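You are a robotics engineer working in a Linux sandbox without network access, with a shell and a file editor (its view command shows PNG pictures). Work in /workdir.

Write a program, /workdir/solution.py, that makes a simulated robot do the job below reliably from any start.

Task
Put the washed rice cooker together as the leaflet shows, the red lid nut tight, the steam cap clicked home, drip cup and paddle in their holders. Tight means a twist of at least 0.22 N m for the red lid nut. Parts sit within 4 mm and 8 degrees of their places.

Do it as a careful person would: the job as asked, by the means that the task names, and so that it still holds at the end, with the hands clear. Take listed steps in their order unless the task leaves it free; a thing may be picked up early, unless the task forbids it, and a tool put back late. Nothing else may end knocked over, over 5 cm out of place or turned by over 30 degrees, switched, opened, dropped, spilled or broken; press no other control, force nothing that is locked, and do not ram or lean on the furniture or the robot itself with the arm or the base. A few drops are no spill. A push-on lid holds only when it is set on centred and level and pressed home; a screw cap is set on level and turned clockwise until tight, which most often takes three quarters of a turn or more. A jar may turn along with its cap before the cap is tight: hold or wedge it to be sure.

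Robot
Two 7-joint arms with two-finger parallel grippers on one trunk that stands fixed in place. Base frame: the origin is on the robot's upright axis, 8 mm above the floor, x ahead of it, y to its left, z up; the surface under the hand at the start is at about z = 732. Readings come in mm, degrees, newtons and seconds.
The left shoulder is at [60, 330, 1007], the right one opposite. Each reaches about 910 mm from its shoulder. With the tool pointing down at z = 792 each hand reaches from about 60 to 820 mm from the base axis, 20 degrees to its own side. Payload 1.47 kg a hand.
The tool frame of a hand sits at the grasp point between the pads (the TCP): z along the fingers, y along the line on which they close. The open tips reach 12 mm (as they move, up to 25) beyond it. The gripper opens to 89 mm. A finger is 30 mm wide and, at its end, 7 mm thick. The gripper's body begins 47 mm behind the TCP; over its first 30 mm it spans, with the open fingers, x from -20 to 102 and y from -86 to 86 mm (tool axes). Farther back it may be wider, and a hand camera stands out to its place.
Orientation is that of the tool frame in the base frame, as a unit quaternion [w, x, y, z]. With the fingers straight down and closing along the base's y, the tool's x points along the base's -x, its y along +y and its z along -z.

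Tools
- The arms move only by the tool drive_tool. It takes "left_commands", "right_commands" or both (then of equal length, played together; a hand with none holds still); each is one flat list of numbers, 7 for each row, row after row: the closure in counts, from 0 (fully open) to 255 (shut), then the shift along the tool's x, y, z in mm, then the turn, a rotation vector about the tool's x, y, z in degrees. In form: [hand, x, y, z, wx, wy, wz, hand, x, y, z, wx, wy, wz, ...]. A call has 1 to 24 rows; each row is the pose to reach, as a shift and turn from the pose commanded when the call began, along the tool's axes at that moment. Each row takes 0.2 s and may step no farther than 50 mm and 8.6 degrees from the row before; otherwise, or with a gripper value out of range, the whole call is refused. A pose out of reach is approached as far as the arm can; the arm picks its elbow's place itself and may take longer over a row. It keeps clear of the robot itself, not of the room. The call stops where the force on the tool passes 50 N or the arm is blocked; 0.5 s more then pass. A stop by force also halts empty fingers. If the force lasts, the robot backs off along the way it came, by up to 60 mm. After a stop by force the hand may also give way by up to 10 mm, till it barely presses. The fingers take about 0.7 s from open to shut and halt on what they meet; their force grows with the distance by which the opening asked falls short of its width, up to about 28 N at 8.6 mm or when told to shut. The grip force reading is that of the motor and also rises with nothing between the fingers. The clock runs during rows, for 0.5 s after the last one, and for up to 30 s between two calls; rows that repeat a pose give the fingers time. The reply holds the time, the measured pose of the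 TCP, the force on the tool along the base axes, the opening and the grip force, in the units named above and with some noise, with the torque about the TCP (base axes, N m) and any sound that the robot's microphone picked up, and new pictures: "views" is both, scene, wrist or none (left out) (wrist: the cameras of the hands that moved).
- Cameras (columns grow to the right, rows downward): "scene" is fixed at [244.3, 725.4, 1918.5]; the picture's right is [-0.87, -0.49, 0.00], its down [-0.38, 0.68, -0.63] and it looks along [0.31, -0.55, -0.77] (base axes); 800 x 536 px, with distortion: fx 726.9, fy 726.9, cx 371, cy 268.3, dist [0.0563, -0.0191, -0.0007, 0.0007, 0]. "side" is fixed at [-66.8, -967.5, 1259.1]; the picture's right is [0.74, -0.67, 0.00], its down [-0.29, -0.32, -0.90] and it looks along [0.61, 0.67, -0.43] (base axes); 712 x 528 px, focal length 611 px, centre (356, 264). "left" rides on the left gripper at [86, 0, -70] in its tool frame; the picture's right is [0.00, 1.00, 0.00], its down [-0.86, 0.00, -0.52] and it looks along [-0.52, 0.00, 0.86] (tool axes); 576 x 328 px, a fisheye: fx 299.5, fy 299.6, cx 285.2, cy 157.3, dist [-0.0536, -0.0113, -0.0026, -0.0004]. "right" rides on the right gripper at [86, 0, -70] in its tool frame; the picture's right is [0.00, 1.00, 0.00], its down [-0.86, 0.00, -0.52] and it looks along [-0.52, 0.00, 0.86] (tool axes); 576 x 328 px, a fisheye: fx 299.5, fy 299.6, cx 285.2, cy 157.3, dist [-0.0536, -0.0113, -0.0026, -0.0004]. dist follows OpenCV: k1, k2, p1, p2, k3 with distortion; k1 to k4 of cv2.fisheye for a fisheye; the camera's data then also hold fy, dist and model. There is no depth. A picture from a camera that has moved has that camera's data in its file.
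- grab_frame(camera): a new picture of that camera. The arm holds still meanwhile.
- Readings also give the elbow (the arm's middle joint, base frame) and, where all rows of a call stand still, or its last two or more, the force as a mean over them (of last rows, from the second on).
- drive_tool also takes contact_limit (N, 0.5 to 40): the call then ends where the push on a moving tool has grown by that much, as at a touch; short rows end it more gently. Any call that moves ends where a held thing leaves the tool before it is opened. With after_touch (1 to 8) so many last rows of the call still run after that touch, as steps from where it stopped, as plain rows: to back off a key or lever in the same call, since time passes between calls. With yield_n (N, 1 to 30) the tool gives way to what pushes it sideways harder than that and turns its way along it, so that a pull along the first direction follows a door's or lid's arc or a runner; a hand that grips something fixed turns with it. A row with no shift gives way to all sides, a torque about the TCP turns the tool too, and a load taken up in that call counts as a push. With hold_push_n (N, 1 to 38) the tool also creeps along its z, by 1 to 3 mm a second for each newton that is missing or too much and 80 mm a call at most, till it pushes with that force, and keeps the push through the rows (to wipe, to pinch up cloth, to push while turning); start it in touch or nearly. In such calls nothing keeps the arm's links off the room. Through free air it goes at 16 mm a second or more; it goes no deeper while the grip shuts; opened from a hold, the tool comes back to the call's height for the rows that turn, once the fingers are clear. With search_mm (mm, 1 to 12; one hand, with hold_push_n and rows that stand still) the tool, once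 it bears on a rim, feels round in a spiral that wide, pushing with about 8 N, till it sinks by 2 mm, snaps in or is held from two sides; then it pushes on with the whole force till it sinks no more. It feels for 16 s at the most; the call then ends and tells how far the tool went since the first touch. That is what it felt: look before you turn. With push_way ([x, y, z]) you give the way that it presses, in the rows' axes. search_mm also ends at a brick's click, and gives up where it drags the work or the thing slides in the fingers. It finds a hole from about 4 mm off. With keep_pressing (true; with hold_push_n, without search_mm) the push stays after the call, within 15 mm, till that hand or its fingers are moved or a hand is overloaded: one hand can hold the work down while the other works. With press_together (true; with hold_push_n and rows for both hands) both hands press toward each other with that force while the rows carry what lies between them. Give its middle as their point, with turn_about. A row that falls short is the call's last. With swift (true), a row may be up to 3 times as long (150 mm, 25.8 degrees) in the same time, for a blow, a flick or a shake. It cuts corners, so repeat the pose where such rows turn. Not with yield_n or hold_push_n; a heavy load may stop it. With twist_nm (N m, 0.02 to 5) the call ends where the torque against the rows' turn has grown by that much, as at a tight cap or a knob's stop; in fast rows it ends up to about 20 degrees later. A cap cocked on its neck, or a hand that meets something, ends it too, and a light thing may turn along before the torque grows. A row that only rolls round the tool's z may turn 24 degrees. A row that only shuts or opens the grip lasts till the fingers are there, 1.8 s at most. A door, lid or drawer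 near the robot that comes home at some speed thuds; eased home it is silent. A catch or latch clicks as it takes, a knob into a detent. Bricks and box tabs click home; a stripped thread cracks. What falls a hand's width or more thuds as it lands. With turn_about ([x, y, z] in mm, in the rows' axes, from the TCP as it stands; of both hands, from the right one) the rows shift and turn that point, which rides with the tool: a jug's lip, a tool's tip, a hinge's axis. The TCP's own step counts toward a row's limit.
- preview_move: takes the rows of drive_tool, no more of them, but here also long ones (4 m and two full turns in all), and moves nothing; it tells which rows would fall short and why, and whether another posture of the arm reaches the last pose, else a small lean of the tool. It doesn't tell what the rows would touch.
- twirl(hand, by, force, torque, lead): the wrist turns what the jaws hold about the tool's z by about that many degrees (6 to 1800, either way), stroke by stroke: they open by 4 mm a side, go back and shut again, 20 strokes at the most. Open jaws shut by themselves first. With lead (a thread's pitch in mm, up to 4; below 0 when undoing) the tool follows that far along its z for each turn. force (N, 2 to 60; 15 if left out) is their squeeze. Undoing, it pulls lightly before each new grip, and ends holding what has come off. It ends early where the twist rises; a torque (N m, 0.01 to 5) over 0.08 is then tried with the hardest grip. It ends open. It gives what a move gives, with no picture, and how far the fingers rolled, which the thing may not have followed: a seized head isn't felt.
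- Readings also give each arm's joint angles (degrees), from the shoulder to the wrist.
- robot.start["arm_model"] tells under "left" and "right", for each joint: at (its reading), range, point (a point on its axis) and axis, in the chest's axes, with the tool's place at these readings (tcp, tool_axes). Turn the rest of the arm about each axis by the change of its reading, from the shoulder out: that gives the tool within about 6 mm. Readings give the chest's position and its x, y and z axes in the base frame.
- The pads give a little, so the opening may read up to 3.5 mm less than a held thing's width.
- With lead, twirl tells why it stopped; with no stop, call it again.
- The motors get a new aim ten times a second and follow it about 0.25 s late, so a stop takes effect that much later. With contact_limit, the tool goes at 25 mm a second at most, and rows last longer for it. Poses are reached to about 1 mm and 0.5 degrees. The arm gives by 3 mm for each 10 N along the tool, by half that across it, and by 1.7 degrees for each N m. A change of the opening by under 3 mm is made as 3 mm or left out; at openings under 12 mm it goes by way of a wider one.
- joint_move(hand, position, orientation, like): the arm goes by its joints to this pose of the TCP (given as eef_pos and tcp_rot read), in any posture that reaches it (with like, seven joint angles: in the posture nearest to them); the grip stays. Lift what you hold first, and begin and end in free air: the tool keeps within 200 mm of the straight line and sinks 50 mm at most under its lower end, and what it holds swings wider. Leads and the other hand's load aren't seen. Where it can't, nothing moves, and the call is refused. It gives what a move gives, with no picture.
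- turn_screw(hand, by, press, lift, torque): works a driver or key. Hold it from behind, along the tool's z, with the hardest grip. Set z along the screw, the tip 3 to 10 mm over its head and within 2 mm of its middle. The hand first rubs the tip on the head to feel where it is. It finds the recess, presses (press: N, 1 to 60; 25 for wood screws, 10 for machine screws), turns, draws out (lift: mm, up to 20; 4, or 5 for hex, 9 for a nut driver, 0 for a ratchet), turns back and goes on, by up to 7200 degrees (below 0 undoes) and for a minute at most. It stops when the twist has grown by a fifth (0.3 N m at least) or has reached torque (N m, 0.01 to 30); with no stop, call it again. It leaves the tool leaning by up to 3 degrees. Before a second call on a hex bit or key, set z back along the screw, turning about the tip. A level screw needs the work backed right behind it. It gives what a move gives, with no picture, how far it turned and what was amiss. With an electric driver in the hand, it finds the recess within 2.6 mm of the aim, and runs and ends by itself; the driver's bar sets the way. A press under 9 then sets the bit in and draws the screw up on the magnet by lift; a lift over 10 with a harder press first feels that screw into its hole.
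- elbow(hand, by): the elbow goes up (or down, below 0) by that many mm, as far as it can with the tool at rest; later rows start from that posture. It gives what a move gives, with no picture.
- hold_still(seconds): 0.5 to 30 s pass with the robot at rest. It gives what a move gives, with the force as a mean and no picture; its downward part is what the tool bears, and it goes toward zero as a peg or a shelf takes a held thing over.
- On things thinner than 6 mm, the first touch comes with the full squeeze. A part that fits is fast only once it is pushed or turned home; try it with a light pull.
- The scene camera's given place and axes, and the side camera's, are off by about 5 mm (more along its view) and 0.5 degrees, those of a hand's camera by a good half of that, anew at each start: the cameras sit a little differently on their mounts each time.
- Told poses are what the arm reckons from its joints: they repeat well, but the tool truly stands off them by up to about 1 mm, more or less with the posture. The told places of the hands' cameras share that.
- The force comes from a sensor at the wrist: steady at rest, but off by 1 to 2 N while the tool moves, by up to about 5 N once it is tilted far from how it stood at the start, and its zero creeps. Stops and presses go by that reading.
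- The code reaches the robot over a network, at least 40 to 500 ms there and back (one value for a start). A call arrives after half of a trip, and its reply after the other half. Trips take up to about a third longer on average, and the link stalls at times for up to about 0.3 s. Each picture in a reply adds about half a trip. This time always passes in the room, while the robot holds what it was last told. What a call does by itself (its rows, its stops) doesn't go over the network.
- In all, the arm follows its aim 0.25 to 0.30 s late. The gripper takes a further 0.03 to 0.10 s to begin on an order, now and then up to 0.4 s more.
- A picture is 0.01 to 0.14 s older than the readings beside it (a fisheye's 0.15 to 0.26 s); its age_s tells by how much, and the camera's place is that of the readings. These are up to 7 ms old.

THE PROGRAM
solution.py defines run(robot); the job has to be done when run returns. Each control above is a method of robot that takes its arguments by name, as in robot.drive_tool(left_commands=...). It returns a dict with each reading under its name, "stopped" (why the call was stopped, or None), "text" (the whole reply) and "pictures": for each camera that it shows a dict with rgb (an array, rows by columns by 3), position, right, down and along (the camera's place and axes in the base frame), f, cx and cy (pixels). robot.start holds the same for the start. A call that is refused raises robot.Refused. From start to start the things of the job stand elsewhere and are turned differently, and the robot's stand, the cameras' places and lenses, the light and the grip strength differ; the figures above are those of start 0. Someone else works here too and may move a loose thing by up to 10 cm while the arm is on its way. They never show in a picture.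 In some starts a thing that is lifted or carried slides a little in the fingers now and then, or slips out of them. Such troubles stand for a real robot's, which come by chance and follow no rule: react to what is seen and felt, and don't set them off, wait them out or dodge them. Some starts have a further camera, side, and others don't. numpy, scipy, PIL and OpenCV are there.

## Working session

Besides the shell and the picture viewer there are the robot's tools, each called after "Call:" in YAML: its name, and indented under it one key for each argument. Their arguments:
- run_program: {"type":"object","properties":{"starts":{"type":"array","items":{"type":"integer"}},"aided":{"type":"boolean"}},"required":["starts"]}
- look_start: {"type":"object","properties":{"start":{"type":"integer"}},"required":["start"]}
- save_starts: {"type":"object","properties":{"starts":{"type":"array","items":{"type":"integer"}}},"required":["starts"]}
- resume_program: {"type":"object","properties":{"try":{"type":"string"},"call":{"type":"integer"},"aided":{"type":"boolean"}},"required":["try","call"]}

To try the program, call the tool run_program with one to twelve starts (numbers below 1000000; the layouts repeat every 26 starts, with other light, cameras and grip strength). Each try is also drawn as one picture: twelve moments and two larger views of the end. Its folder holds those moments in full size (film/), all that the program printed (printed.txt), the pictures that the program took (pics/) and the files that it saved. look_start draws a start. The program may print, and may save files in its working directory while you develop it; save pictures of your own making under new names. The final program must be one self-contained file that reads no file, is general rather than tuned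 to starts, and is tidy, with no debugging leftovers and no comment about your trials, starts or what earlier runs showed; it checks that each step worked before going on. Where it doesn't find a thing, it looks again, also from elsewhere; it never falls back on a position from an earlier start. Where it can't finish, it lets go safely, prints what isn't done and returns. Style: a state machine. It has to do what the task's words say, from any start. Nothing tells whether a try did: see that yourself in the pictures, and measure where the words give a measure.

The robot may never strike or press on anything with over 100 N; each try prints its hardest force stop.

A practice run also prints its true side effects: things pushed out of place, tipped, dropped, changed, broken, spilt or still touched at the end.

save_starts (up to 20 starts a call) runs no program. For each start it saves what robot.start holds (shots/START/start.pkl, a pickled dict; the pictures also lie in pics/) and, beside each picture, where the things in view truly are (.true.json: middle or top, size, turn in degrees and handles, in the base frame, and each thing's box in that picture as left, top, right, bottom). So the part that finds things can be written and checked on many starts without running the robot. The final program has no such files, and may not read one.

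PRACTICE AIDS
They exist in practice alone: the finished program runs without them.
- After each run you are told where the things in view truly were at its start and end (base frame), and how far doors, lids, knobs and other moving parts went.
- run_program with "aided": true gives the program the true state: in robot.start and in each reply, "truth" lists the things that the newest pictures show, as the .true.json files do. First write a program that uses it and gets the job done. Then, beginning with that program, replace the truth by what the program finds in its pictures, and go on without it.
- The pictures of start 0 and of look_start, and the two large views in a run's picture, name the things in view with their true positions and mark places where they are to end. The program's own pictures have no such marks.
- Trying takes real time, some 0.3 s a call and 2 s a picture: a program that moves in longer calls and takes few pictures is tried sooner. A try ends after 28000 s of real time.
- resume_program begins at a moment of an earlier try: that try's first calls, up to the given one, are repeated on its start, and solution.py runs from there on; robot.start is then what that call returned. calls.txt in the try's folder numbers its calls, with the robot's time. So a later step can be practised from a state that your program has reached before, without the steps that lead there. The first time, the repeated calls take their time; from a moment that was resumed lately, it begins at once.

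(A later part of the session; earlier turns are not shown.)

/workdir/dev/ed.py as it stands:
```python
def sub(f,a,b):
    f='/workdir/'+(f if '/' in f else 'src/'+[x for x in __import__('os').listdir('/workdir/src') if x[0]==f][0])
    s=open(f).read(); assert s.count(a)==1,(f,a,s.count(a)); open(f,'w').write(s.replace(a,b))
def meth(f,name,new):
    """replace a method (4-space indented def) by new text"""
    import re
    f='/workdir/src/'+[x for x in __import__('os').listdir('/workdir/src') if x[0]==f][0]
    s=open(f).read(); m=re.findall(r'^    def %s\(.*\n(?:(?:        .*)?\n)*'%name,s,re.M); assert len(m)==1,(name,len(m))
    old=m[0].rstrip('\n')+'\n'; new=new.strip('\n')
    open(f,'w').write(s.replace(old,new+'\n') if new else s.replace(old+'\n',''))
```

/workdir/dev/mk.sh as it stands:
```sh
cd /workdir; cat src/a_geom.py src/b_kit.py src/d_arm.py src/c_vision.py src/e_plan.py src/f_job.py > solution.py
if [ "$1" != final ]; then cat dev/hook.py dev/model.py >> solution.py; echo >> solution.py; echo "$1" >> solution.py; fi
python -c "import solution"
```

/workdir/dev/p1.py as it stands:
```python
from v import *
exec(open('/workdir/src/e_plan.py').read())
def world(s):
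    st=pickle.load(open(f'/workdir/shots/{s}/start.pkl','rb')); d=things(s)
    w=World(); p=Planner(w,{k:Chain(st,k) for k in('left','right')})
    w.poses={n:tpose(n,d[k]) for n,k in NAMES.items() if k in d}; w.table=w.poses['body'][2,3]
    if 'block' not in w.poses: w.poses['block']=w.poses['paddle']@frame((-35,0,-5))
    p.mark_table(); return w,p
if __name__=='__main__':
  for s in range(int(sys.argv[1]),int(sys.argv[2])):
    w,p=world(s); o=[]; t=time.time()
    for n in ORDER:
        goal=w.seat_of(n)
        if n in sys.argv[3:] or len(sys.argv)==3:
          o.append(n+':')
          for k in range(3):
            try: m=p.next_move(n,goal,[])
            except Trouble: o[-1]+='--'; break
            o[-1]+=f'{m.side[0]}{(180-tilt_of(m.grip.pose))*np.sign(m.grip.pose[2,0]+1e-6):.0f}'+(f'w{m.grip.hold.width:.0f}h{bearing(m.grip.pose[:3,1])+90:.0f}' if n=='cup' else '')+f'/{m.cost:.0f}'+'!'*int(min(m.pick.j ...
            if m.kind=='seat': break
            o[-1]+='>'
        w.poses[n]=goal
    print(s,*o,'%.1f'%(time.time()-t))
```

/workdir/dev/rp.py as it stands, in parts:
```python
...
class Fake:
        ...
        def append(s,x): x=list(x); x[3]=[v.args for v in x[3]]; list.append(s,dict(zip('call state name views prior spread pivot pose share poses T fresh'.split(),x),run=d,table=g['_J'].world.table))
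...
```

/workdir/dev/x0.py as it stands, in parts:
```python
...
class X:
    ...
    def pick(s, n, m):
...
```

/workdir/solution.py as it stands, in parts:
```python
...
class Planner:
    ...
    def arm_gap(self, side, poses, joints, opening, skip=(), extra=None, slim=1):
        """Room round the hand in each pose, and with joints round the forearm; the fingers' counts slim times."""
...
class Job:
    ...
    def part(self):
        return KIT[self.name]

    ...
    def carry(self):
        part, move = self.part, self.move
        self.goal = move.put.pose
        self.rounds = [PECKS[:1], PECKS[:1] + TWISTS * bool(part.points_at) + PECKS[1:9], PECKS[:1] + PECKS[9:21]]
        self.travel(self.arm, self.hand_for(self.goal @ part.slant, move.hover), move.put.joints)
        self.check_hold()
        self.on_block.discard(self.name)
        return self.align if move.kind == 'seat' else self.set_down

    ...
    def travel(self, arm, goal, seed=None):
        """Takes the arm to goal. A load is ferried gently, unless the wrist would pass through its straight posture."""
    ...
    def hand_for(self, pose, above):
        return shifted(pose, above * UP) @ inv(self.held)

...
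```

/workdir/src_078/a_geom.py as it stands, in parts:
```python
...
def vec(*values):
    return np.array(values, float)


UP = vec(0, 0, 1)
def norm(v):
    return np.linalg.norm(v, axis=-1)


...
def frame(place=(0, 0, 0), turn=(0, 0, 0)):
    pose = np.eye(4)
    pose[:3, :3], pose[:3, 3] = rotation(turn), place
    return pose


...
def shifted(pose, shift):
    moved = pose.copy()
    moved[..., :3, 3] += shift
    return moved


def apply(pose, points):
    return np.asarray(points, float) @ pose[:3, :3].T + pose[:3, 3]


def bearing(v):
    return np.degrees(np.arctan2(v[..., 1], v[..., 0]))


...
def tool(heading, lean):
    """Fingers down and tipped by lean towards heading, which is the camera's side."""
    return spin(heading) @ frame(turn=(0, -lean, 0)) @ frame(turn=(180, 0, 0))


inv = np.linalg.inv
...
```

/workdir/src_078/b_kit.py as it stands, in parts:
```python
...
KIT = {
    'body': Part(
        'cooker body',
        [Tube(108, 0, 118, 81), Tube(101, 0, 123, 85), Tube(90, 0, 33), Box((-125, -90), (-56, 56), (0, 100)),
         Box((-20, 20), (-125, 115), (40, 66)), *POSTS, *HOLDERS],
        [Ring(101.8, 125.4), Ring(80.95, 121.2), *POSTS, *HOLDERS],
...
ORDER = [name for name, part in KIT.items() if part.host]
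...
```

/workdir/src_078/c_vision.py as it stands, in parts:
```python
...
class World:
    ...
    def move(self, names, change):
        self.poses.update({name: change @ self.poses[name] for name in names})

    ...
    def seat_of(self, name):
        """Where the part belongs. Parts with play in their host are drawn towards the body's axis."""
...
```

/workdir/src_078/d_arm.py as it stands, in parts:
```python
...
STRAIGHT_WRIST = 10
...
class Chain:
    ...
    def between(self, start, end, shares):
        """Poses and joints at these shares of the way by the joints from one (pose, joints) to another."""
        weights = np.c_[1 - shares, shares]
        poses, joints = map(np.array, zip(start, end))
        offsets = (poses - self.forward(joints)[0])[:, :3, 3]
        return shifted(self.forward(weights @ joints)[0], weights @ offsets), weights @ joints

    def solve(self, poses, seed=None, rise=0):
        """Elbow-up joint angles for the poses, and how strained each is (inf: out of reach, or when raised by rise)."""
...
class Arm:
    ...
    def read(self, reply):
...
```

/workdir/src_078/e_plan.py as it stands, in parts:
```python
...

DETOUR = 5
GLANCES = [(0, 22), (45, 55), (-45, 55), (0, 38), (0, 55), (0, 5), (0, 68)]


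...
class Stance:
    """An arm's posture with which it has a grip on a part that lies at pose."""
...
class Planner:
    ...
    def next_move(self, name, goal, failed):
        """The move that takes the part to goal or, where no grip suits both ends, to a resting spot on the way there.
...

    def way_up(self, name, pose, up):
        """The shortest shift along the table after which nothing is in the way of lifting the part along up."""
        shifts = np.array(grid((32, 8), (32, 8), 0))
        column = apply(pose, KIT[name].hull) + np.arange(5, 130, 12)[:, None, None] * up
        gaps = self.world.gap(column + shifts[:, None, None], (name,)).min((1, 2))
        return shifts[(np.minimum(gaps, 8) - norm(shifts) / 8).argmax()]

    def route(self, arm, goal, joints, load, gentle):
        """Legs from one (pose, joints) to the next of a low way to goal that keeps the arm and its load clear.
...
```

```bash
cd /workdir/dev; sed -n '/^def tool/,/^$/p;/^def spin/,/^$/p;/^def shifted/,/^$/p' ../src/a_geom.py; python - <<'E'
from ed import *
sub('e','''    def way_up(self, name, pose, up):''','''    def way_round(self, move):
        """Stances that lead a move from one side of the cooker to the other round its front, low over the table."""
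        body, chain, stances = self.world.poses['body'], self.chains[move.side], [move.pick]
        (_, start, _), (_, end, _) = apply(inv(body), [move.pick.pose[:3, 3], move.put.pose[:3, 3]])
        if move.kind == 'seat' or start * end > 0:
            return []
        for across in (np.clip(start, -260, 260), np.clip(end, -100, 100)):
            place, last = vec(*apply(body, (-235, across, 0))[:2], move.pick.pose[2, 3]), stances[-1]
            turn = bearing(place - chain.shoulder) - bearing(last.pose[:3, 3] - chain.shoulder)
            pose = frame(place, (0, 0, turn)) @ shifted(last.pose, -last.pose[:3, 3])
            (joints,), (strain,) = chain.solve([pose @ move.grip.pose], last.joints, 50)
            stances += [Stance(pose, joints, strain)] * bool(strain < DETOUR)
        return stances[1:]

    def way_up(self, name, pose, up):''')
E
cat > wr.py <<'E'
from p1 import *
class A: pass
def path(p,w,n,m,vias):
    a=A(); a.side=m.side; a.chain=p.chains[m.side]; a.aim=shifted(m.pick.pose@KIT[n].slant@m.grip.pose,50*UP); a.joints=a.chain.solve([a.aim],m.pick.joints)[0][0]; a.width=m.grip.hold.width
    held=inv(m.grip.pose); P=[]; J=[]
    for stn,h in [(v,50) for v in vias]+[(m.put,m.hover)]:
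        goal=shifted(stn.pose@KIT[n].slant,h*UP)@m.grip.pose; j=a.chain.solve([goal],stn.joints)[0][0]
        for s,e in p.route(a,goal,j,(n,held),min(j[5],a.joints[5])>STRAIGHT_WRIST):
            q,jj=a.chain.between(s,e,np.linspace(0,1,9)); P+=[(x@held)[:3,3]-w.table*UP for x in q]; J+=list(jj)
        a.aim,a.joints=goal,j
    P=np.array(P); J=np.array(J); return 'h%d len%d x%d j6min%d'%(P[:,2].max(),norm(np.diff(P,axis=0)).sum(),P[:,0].min(),J[:,5].min())
for s in range(int(sys.argv[1]),int(sys.argv[2])):
    w,p=world(s); o=[]
    for n in ORDER:
        goal=w.seat_of(n)
        for k in range(3):
            if len(sys.argv)>3 and n not in sys.argv[3:]: break
            m=p.next_move(n,goal,[])
            if m.kind!='seat' or n=='cup':
                v=p.way_round(m); o.append('%s %s%s %s'%(n,m.side[0],m.put.pose[:2,3].round().astype(int) if m.kind!='seat' else '',path(p,w,n,m,[]))+(' => %d %s'%(len(v),path(p,w,n,m,v)) if v else ''))
            w.poses[n]=m.put.pose
            if m.kind=='seat': break
        w.poses[n]=goal
    print(s,*o,sep=' | ',flush=True)
E
(timeout 560 python wr.py 0 13 > o1.txt 2>&1 & timeout 560 python wr.py 13 26 > o2.txt 2>&1; wait); cat o1.txt o2.txt
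```

```text
def spin(angle):
    return frame(turn=(0, 0, angle))

def shifted(pose, shift):
    moved = pose.copy()
    moved[..., :3, 3] += shift
    return moved

def tool(heading, lean):
    """Fingers down and tipped by lean towards heading, which is the camera's side."""
    return spin(heading) @ frame(turn=(0, -lean, 0)) @ frame(turn=(180, 0, 0))

0 | cup r h244 len840 x666 j6min62
1 | paddle l[708 176] h122 len387 x660 j6min26 | cup r[680 160] h250 len1120 x680 j6min27 => 2 h189 len1388 x477 j6min3 | cup l h105 len149 x680 j6min34
2 | paddle l[712  40] h183 len479 x698 j6min17 | cup r[560  80] h250 len1182 x560 j6min38 => 2 h102 len1020 x405 j6min19 | cup r h104 len212 x560 j6min35
3 | paddle l[600 112] h232 len594 x600 j6min-81 | cup r h244 len844 x690 j6min55
4 | paddle l[712   0] h172 len417 x686 j6min17 | cup r h244 len858 x673 j6min61
5 | paddle l[696 188] h172 len665 x620 j6min20 | cup r[600  80] h300 len1109 x600 j6min41 => 2 h96 len1084 x448 j6min17 | cup r h104 len183 x600 j6min43
6 | paddle l[708 216] h103 len380 x675 j6min17 | cup r[560 240] h230 len1120 x560 j6min22 => 2 h102 len1110 x414 j6min15 | cup l h105 len219 x560 j6min47
7 | paddle l[712   0] h95 len413 x679 j6min16 | cup r h244 len875 x662 j6min56
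8 | paddle l[696 148] h172 len731 x625 j6min20 | cup r[560 120] h300 len1231 x560 j6min46 => 2 h102 len1095 x409 j6min25 | cup r h104 len236 x560 j6min40
9 | paddle l[576 348] h172 len567 x541 j6min23 | cup r[520 320] h230 len1192 x520 j6min28 => 2 h189 len1429 x414 j6min-3 | cup l h105 len238 x520 j6min45
10 | paddle l[656 228] h235 len653 x637 j6min2 | cup r[680 160] h190 len994 x679 j6min24 | cup l h105 len172 x680 j6min36
11 | cup r[600  80] h300 len1193 x600 j6min50 => 2 h101 len1094 x414 j6min26 | cup r h104 len215 x600 j6min50
12 | cup r[600  80] h250 len1143 x600 j6min27 => 1 h273 len1361 x442 j6min-1 | cup r h104 len185 x600 j6min50
13 | paddle l[696 188] h172 len513 x598 j6min33 | cup r[520 160] h250 len1233 x520 j6min28 | cup r h105 len257 x520 j6min65
14 | paddle l[708 256] h122 len345 x646 j6min25 | cup r[520 280] h230 len1194 x520 j6min17 | cup l h105 len240 x520 j6min44
15 | paddle l[ 708 -256] h258 len1143 x631 j6min18 => 1 h255 len1393 x430 j6min6 | cup r[560 280] h230 len1122 x560 j6min16 => 1 h280 len1790 x270 j6min-30 | cup l h105 len191 x560 j6min45
16 | paddle l[696 308] h172 len551 x613 j6min24 | cup r[680 160] h190 len987 x680 j6min22 => 1 h277 len1438 x449 j6min-23 | cup l h105 len164 x680 j6min34
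17 | paddle l[708 256] h94 len351 x560 j6min24 | cup r[520 240] h230 len1100 x519 j6min23 => 1 h267 len1312 x416 j6min0 | cup l h106 len239 x520 j6min43
18 | paddle l[696 188] h172 len568 x625 j6min25 | cup r[600  80] h230 len1045 x600 j6min29 => 2 h189 len1450 x390 j6min9 | cup r h104 len171 x600 j6min57
19 | paddle l[712   0] h172 len475 x711 j6min13 | cup r[560 120] h300 len1266 x550 j6min20 => 2 h102 len1157 x453 j6min10 | cup r h104 len329 x559 j6min32
20 | paddle l[708 176] h172 len432 x643 j6min25 | cup r h244 len799 x664 j6min65
21 | paddle l[656 228] h172 len688 x613 j6min17 | cup r h249 len844 x690 j6min64
22 | paddle l[696 188] h172 len550 x638 j6min27 | cup r[600  80] h250 len1119 x600 j6min27 => 2 h189 len1453 x419 j6min2 | cup r h104 len170 x599 j6min43
23 | paddle l[708 256] h122 len357 x553 j6min22 | cup r[560 280] h250 len1197 x560 j6min27 => 2 h92 len1057 x444 j6min20 | cup l h105 len229 x560 j6min47
24 | paddle l[696 188] h122 len576 x579 j6min21 | cup r[680 160] h230 len1002 x680 j6min23 => 1 h287 len1359 x480 j6min-10 | cup l h105 len162 x680 j6min36
25 | paddle l[708 216] h122 len335 x644 j6min25 | cup r[680 160] h190 len1038 x680 j6min23 | cup l h105 len162 x680 j6min35
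```

```bash
cd /workdir/dev; python - <<'E'
from ed import *
meth('e','way_round','''
    def way_round(self, move):
        """Poses of the hand that lead a move from one side of the cooker to the other low round its front."""
        body, shoulder = self.world.poses['body'], self.chains[move.side].shoulder
        start, end = apply(inv(body), [move.pick.pose[:3, 3], move.put.pose[:3, 3]])[:, 1]
        places = apply(body, [(-XF, np.clip(start, -260, 260), ZF), (-XF, np.clip(end, -YF, YF), ZF)])
        return [shifted(tool(bearing(place - shoulder), LF), place) for place in places if start * end < 0]
''')
E
cat > wr.py <<'E'
from p1 import *
import p1
class A: pass
def path(p,w,n,m,vias):
    a=A(); a.side=m.side; a.chain=p.chains[m.side]; a.aim=shifted(m.pick.pose@KIT[n].slant@m.grip.pose,50*UP); a.joints=a.chain.solve([a.aim],m.pick.joints)[0][0]; a.width=m.grip.hold.width
    held=inv(m.grip.pose); P=[]; J=[]; H=[]
    for goal,seed in [(v,None) for v in vias]+[(shifted(m.put.pose,m.hover*UP)@m.grip.pose,m.put.joints)]:
        j=a.chain.solve([goal],seed)[0][0]; k=len(P)
        for s,e in p.route(a,goal,j,(n,held),min(j[5],a.joints[5])>STRAIGHT_WRIST):
            q,jj=a.chain.between(s,e,np.linspace(0,1,9)); P+=[(x@held)[:3,3]-w.table*UP for x in q]; J+=list(jj)
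        a.aim,a.joints=goal,j; H.append(int(np.array(P)[k:,2].max()))
    P=np.array(P); J=np.array(J); return 'h%s len%d x%d j6>%d'%(H,norm(np.diff(P,axis=0)).sum(),P[:,0].min(),J[:,5].min())
for s in range(int(sys.argv[1]),int(sys.argv[2])):
    w,p=world(s); n='cup'
    for k in ORDER[:-1]: w.poses[k]=w.seat_of(k)
    m=p.next_move(n,w.seat_of(n),[]); o=['%s %s'%(m.put.pose[:2,3].round().astype(int) if m.kind!='seat' else 'seat',path(p,w,n,m,[]))]
    for p1.XF,p1.YF,p1.ZF,p1.LF in eval(sys.argv[3]): o.append(path(p,w,n,m,p.way_round(m)))
    print(s,*o,sep=' | ',flush=True)
E
V="[(250,160,85,20)]"; (timeout 560 python wr.py 0 13 "$V" > o1.txt 2>&1 & timeout 560 python wr.py 13 26 "$V" > o2.txt 2>&1; wait); cat o1.txt o2.txt
```

```text
0 | seat h[244] len840 x666 j6>62 | h[108, 162, 194] len1520 x406 j6>3
1 | [680 160] h[250] len1120 x680 j6>27 | h[97, 166, 67] len1415 x456 j6>7
2 | [560  80] h[250] len1182 x560 j6>38 | h[116, 166, 69] len1415 x383 j6>5
3 | seat h[244] len844 x690 j6>55 | h[100, 162, 194] len1500 x399 j6>6
4 | seat h[244] len858 x673 j6>61 | h[122, 162, 104] len1418 x379 j6>8
5 | [600  80] h[300] len1109 x600 j6>41 | h[105, 172, 66] len1425 x427 j6>8
6 | [560 240] h[230] len1120 x560 j6>22 | h[114, 166, 67] len1463 x393 j6>6
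7 | seat h[244] len875 x662 j6>56 | h[108, 163, 178] len1502 x391 j6>7
8 | [560 120] h[300] len1231 x560 j6>46 | h[116, 166, 69] len1420 x388 j6>6
9 | [520 320] h[230] len1192 x520 j6>28 | h[105, 166, 67] len1453 x388 j6>8
10 | [680 160] h[190] len994 x679 j6>24 | h[108, 175, 64] len1533 x437 j6>8
11 | [600  80] h[300] len1193 x600 j6>50 | h[113, 175, 66] len1447 x393 j6>6
12 | [600  80] h[250] len1143 x600 j6>27 | h[103, 172, 66] len1434 x421 j6>7
13 | [520 160] h[250] len1233 x520 j6>28 | h[100, 168, 74] len1496 x397 j6>6
14 | [520 280] h[230] len1194 x520 j6>17 | h[108, 167, 67] len1484 x387 j6>7
15 | [560 280] h[230] len1122 x560 j6>16 | h[113, 167, 70] len1568 x371 j6>4
16 | [680 160] h[190] len987 x680 j6>22 | h[100, 169, 65] len1541 x433 j6>4
17 | [520 240] h[230] len1100 x519 j6>23 | h[122, 166, 66] len1443 x395 j6>5
18 | [600  80] h[230] len1045 x600 j6>29 | h[137, 166, 66] len1472 x369 j6>9
19 | [560 120] h[300] len1266 x550 j6>20 | h[113, 169, 69] len1450 x422 j6>8
20 | seat h[244] len799 x664 j6>65 | h[102, 120, 144] len1361 x430 j6>5
21 | seat h[249] len844 x690 j6>64 | h[96, 119, 124] len1374 x449 j6>4
22 | [600  80] h[250] len1119 x600 j6>27 | h[114, 166, 66] len1404 x398 j6>8
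23 | [560 280] h[250] len1197 x560 j6>27 | h[99, 166, 66] len1404 x420 j6>7
24 | [680 160] h[230] len1002 x680 j6>23 | h[99, 171, 63] len1491 x466 j6>7
25 | [680 160] h[190] len1038 x680 j6>23 | h[111, 177, 64] len1566 x426 j6>6
```

```bash
cd /workdir/dev; V="[(235,100,105,8),(235,60,105,12),(215,140,105,8),(250,140,110,5)]"; (timeout 560 python wr.py 0 8 "$V" > o1.txt 2>&1 & timeout 560 python wr.py 14 21 "$V" > o2.txt 2>&1; wait); cat o1.txt o2.txt
```

```text
0 | seat h[244] len840 x666 j6>62 | h[83, 83, 194] len1186 x409 j6>27 | h[83, 44, 194] len1141 x413 j6>21 | h[77, 87, 194] len1195 x429 j6>27 | h[90, 89, 144] len1152 x391 j6>32
1 | [680 160] h[250] len1120 x680 j6>27 | h[71, 89, 49] len1087 x459 j6>27 | h[73, 50, 52] len1025 x463 j6>24 | h[67, 94, 49] len1107 x479 j6>27 | h[75, 95, 55] len1138 x441 j6>27
2 | [560  80] h[250] len1182 x560 j6>38 | h[84, 89, 69] len1091 x387 j6>28 | h[86, 52, 69] len1036 x390 j6>22 | h[78, 139, 69] len1162 x406 j6>28 | h[91, 95, 69] len1134 x369 j6>33
3 | seat h[244] len844 x690 j6>55 | h[75, 83, 194] len1169 x402 j6>29 | h[77, 44, 195] len1125 x406 j6>24 | h[71, 87, 194] len1179 x422 j6>29 | h[81, 89, 144] len1162 x384 j6>35
4 | seat h[244] len858 x673 j6>61 | h[90, 83, 194] len1211 x381 j6>31 | h[92, 46, 194] len1151 x386 j6>25 | h[83, 90, 194] len1240 x401 j6>30 | h[97, 89, 144] len1196 x364 j6>36
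5 | [600  80] h[300] len1109 x600 j6>41 | h[77, 89, 49] len1043 x430 j6>31 | h[80, 48, 50] len983 x434 j6>25 | h[73, 92, 70] len1103 x450 j6>31 | h[83, 95, 55] len1093 x412 j6>36
6 | [560 240] h[230] len1120 x560 j6>22 | h[83, 89, 50] len1146 x400 j6>22 | h[85, 51, 54] len1092 x404 j6>22 | h[77, 139, 49] len1215 x419 j6>22 | h[89, 95, 55] len1189 x383 j6>22
7 | seat h[244] len875 x662 j6>56 | h[79, 83, 194] len1155 x394 j6>29 | h[81, 46, 194] len1093 x398 j6>24 | h[74, 89, 152] len1178 x414 j6>29 | h[86, 89, 109] len1124 x376 j6>35
14 | [520 280] h[230] len1194 x520 j6>17 | h[76, 91, 70] len1218 x402 j6>17 | h[80, 51, 70] len1163 x411 j6>17 | h[71, 95, 70] len1235 x416 j6>17 | h[81, 97, 57] len1220 x380 j6>17
15 | [560 280] h[230] len1122 x560 j6>16 | h[79, 90, 70] len1238 x386 j6>16 | h[83, 52, 70] len1177 x393 j6>16 | h[74, 140, 70] len1312 x400 j6>16 | h[85, 65, 70] len1246 x365 j6>16
16 | [680 160] h[190] len987 x680 j6>22 | h[71, 84, 47] len1161 x441 j6>22 | h[74, 44, 51] len1097 x447 j6>22 | h[67, 137, 44] len1282 x459 j6>22 | h[75, 89, 49] len1217 x422 j6>22
17 | [520 240] h[230] len1100 x519 j6>23 | h[88, 89, 49] len1126 x403 j6>23 | h[92, 53, 49] len1072 x407 j6>23 | h[83, 139, 49] len1194 x422 j6>23 | h[94, 66, 55] len1126 x386 j6>23
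18 | [600  80] h[230] len1045 x600 j6>29 | h[98, 89, 49] len1136 x372 j6>29 | h[102, 52, 51] len1079 x376 j6>25 | h[91, 139, 49] len1205 x392 j6>29 | h[105, 95, 55] len1185 x354 j6>29
19 | [560 120] h[300] len1266 x550 j6>20 | h[81, 93, 69] len1144 x425 j6>20 | h[84, 55, 69] len1097 x429 j6>20 | h[76, 101, 69] len1163 x445 j6>20 | h[87, 100, 69] len1170 x408 j6>20
20 | seat h[244] len799 x664 j6>65 | h[78, 84, 194] len1170 x432 j6>29 | h[79, 45, 194] len1107 x436 j6>23 | h[73, 89, 194] len1198 x452 j6>29 | h[85, 90, 144] len1154 x414 j6>34
```

```bash
cd /workdir/dev; python - <<'E'
from ed import *
meth('e','way_round','''
    def way_round(self, name, move):
        """Poses of the hand that lead a move from one side of the cooker to the other low round its front."""
        body, chain = self.world.poses['body'], self.chains[move.side]
        start, end = apply(inv(body), [move.pick.pose[:3, 3], move.put.pose[:3, 3]])[:, 1]
        if move.kind == 'aside' or start * np.sign(end) > -130:
            return []
        places = apply(body, [(-235, np.clip(start, -260, 260), 105), (-235, np.clip(end, -60, 60), 105)])
        hands = np.array([shifted(tool(bearing(place - chain.shoulder), 12), place) for place in places])
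        joints, strain = chain.solve(hands, rise=50)
        return hands[np.isfinite(strain) & (self.arm_gap(move.side, hands, joints, move.grip.opening, (name,)) > 20)]
''')
sub('f','''        self.travel(self.arm, self.hand_for(self.goal @ part.slant, move.hover), move.put.joints)
''','''        if self.name == 'cup':  # it is light, and could bounce out of reach from a height
            for hand in self.planner.way_round(self.name, move):
                self.travel(self.arm, hand)
        self.travel(self.arm, self.hand_for(self.goal @ part.slant, move.hover), move.put.joints)
''')
E
sed -i 's/^    for p1.XF.*/    v=p.way_round(n,m); o.append(path(p,w,n,m,v)); o.append(p.arm_gap(m.side,np.array(v),None,m.grip.opening,(n,)).round())/' wr.py
(timeout 560 python wr.py 0 13 > o1.txt 2>&1 & timeout 560 python wr.py 13 26 > o2.txt 2>&1; wait); cat o1.txt o2.txt | cut -d'|' -f1,3,4; cd ..; bash dev/mk.sh final; awk 'length>120' solution.py
```

```text
0 | h[83, 44, 194] len1141 x413 j6>21 | [82. 73.]
1 | h[73, 50, 52] len1025 x463 j6>24 | [78. 78.]
2 | h[86, 52, 69] len1036 x390 j6>22 | [78. 78.]
3 | h[77, 44, 195] len1125 x406 j6>24 | [82. 74.]
4 | h[92, 46, 194] len1151 x386 j6>25 | [82. 72.]
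5 | h[80, 48, 50] len983 x434 j6>25 | [78. 78.]
6 | h[85, 51, 54] len1092 x404 j6>22 | [78. 78.]
7 | h[81, 46, 194] len1093 x398 j6>24 | [82. 72.]
8 | h[87, 52, 69] len1057 x395 j6>23 | [78. 78.]
9 | h[80, 50, 53] len1092 x411 j6>25 | [78. 78.]
10 | h[80, 46, 50] len1093 x443 j6>24 | [78. 78.]
11 | h[85, 49, 50] len1025 x400 j6>23 | [78. 78.]
12 | h[78, 48, 51] len993 x428 j6>24 | [78. 78.]
13 | h[76, 48, 53] len1053 x411 j6>23 | [78. 78.]
14 | h[80, 51, 70] len1163 x411 j6>17 | [84. 73.]
15 | h[83, 52, 70] len1177 x393 j6>16 | [84. 69.]
16 | h[74, 44, 51] len1097 x447 j6>22 | [78. 78.]
17 | h[92, 53, 49] len1072 x407 j6>23 | [78. 78.]
18 | h[102, 52, 51] len1079 x376 j6>25 | [78. 78.]
19 | h[84, 55, 69] len1097 x429 j6>20 | [78. 78.]
20 | h[79, 45, 194] len1107 x436 j6>23 | [82. 73.]
21 | h[74, 45, 383] len1438 x456 j6>22 | [82. 73.]
22 | h[85, 51, 49] len1002 x405 j6>25 | [78. 78.]
23 | h[75, 50, 52] len1044 x437 j6>24 | [78. 78.]
24 | h[73, 45, 47] len1054 x476 j6>23 | [78. 78.]
25 | h[82, 47, 50] len1121 x432 j6>23 | [78. 78.]
```

```bash
cd /workdir/dev; python - <<'E'
from ed import *
meth('e','way_round','''
    def way_round(self, name, move):
        """Poses of the hand that lead a move from one side of the cooker to the other low round its front."""
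        body, chain = self.world.poses['body'], self.chains[move.side]
        start, end = apply(inv(body), [move.pick.pose[:3, 3], move.put.pose[:3, 3]])[:, 1]
        if move.kind == 'aside' or start * np.sign(end) > -130:
            return []
        places = apply(body, np.array(ROUND_THE_FRONT[:2 + (move.kind == 'seat')]) * (1, np.sign(end), 1))
        hands = np.array([shifted(tool(bearing(place - chain.shoulder), 12), place) for place in places])
        joints, strain = chain.solve(hands, rise=50)
        return hands[np.isfinite(strain) & (self.arm_gap(move.side, hands, joints, move.grip.opening, (name,)) > 20)]
''')
sub('e','DETOUR = 5\n','DETOUR = 5\nROUND_THE_FRONT = [(-235, -260, 105), (-235, 60, 105), (-130, 170, 150)]\n')
E
python - <<'E'
s=open('/workdir/dev/wr.py').read()
i=s.index('    v=p.way_round'); j=s.index('    print(s,*o')
s=s[:i]+"    for ROUND_THE_FRONT[2] in eval(sys.argv[2]): v=p.way_round(n,m); o.append(path(p,w,n,m,v))\n"+s[j:]
s=s.replace("for s in range(int(sys.argv[1]),int(sys.argv[2])):","for s in eval(sys.argv[1]):")
open('/workdir/dev/wr.py','w').write(s)
E
V="[(-130,170,150),(-150,140,160),(-110,150,170),(-170,190,130)]"; (timeout 560 python wr.py 0,3,4 "$V" > o1.txt 2>&1 & timeout 560 python wr.py 7,20,21 "$V" > o2.txt 2>&1; wait); cat o1.txt o2.txt | cut -d'|' -f1,3-
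```

```text
0 | h[83, 44, 88, 104] len998 x413 j6>21 | h[83, 44, 98, 194] len1102 x413 j6>21 | h[83, 44, 108, 194] len1102 x413 j6>21 | h[83, 44, 68, 109] len1071 x413 j6>21
3 | h[77, 44, 88, 104] len982 x406 j6>24 | h[77, 44, 98, 194] len1085 x406 j6>24 | h[77, 44, 108, 194] len1086 x406 j6>24 | h[77, 44, 68, 110] len1055 x406 j6>24
4 | h[92, 46, 88, 104] len1045 x386 j6>25 | h[92, 46, 98, 194] len1148 x386 j6>25 | h[92, 46, 108, 194] len1148 x386 j6>25 | h[92, 46, 68, 109] len1117 x386 j6>25
7 | h[81, 46, 88, 104] len988 x398 j6>24 | h[81, 46, 98, 194] len1092 x398 j6>24 | h[81, 46, 108, 150] len1052 x398 j6>24 | h[81, 46, 68, 111] len1062 x398 j6>24
20 | h[79, 45, 88, 128] len1040 x436 j6>23 | h[79, 45, 98, 194] len1104 x436 j6>23 | h[79, 45, 108, 194] len1103 x436 j6>23 | h[79, 45, 68, 109] len1071 x436 j6>23
21 | h[74, 45, 88, 128] len1054 x456 j6>22 | h[74, 45, 98, 238] len1188 x456 j6>22 | h[74, 45, 108, 248] len1204 x456 j6>22 | h[74, 45, 68, 109] len1085 x456 j6>22
```

```bash
cd /workdir; sed -i 's/(-130, 170, 150)\]/(-170, 190, 130)]/' src/e_plan.py; grep -n ROUND_THE_FRONT src/e_plan.py; bash dev/mk.sh final; awk 'length>120' solution.py; grep -c "dev hook" solution.py; rm -rf src_079; cp -r src src_079
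```

```text
4:ROUND_THE_FRONT = [(-235, -260, 105), (-235, 60, 105), (-170, 190, 130)]
276:        places = apply(body, np.array(ROUND_THE_FRONT[:2 + (move.kind == 'seat')]) * (1, np.sign(end), 1))
0
```

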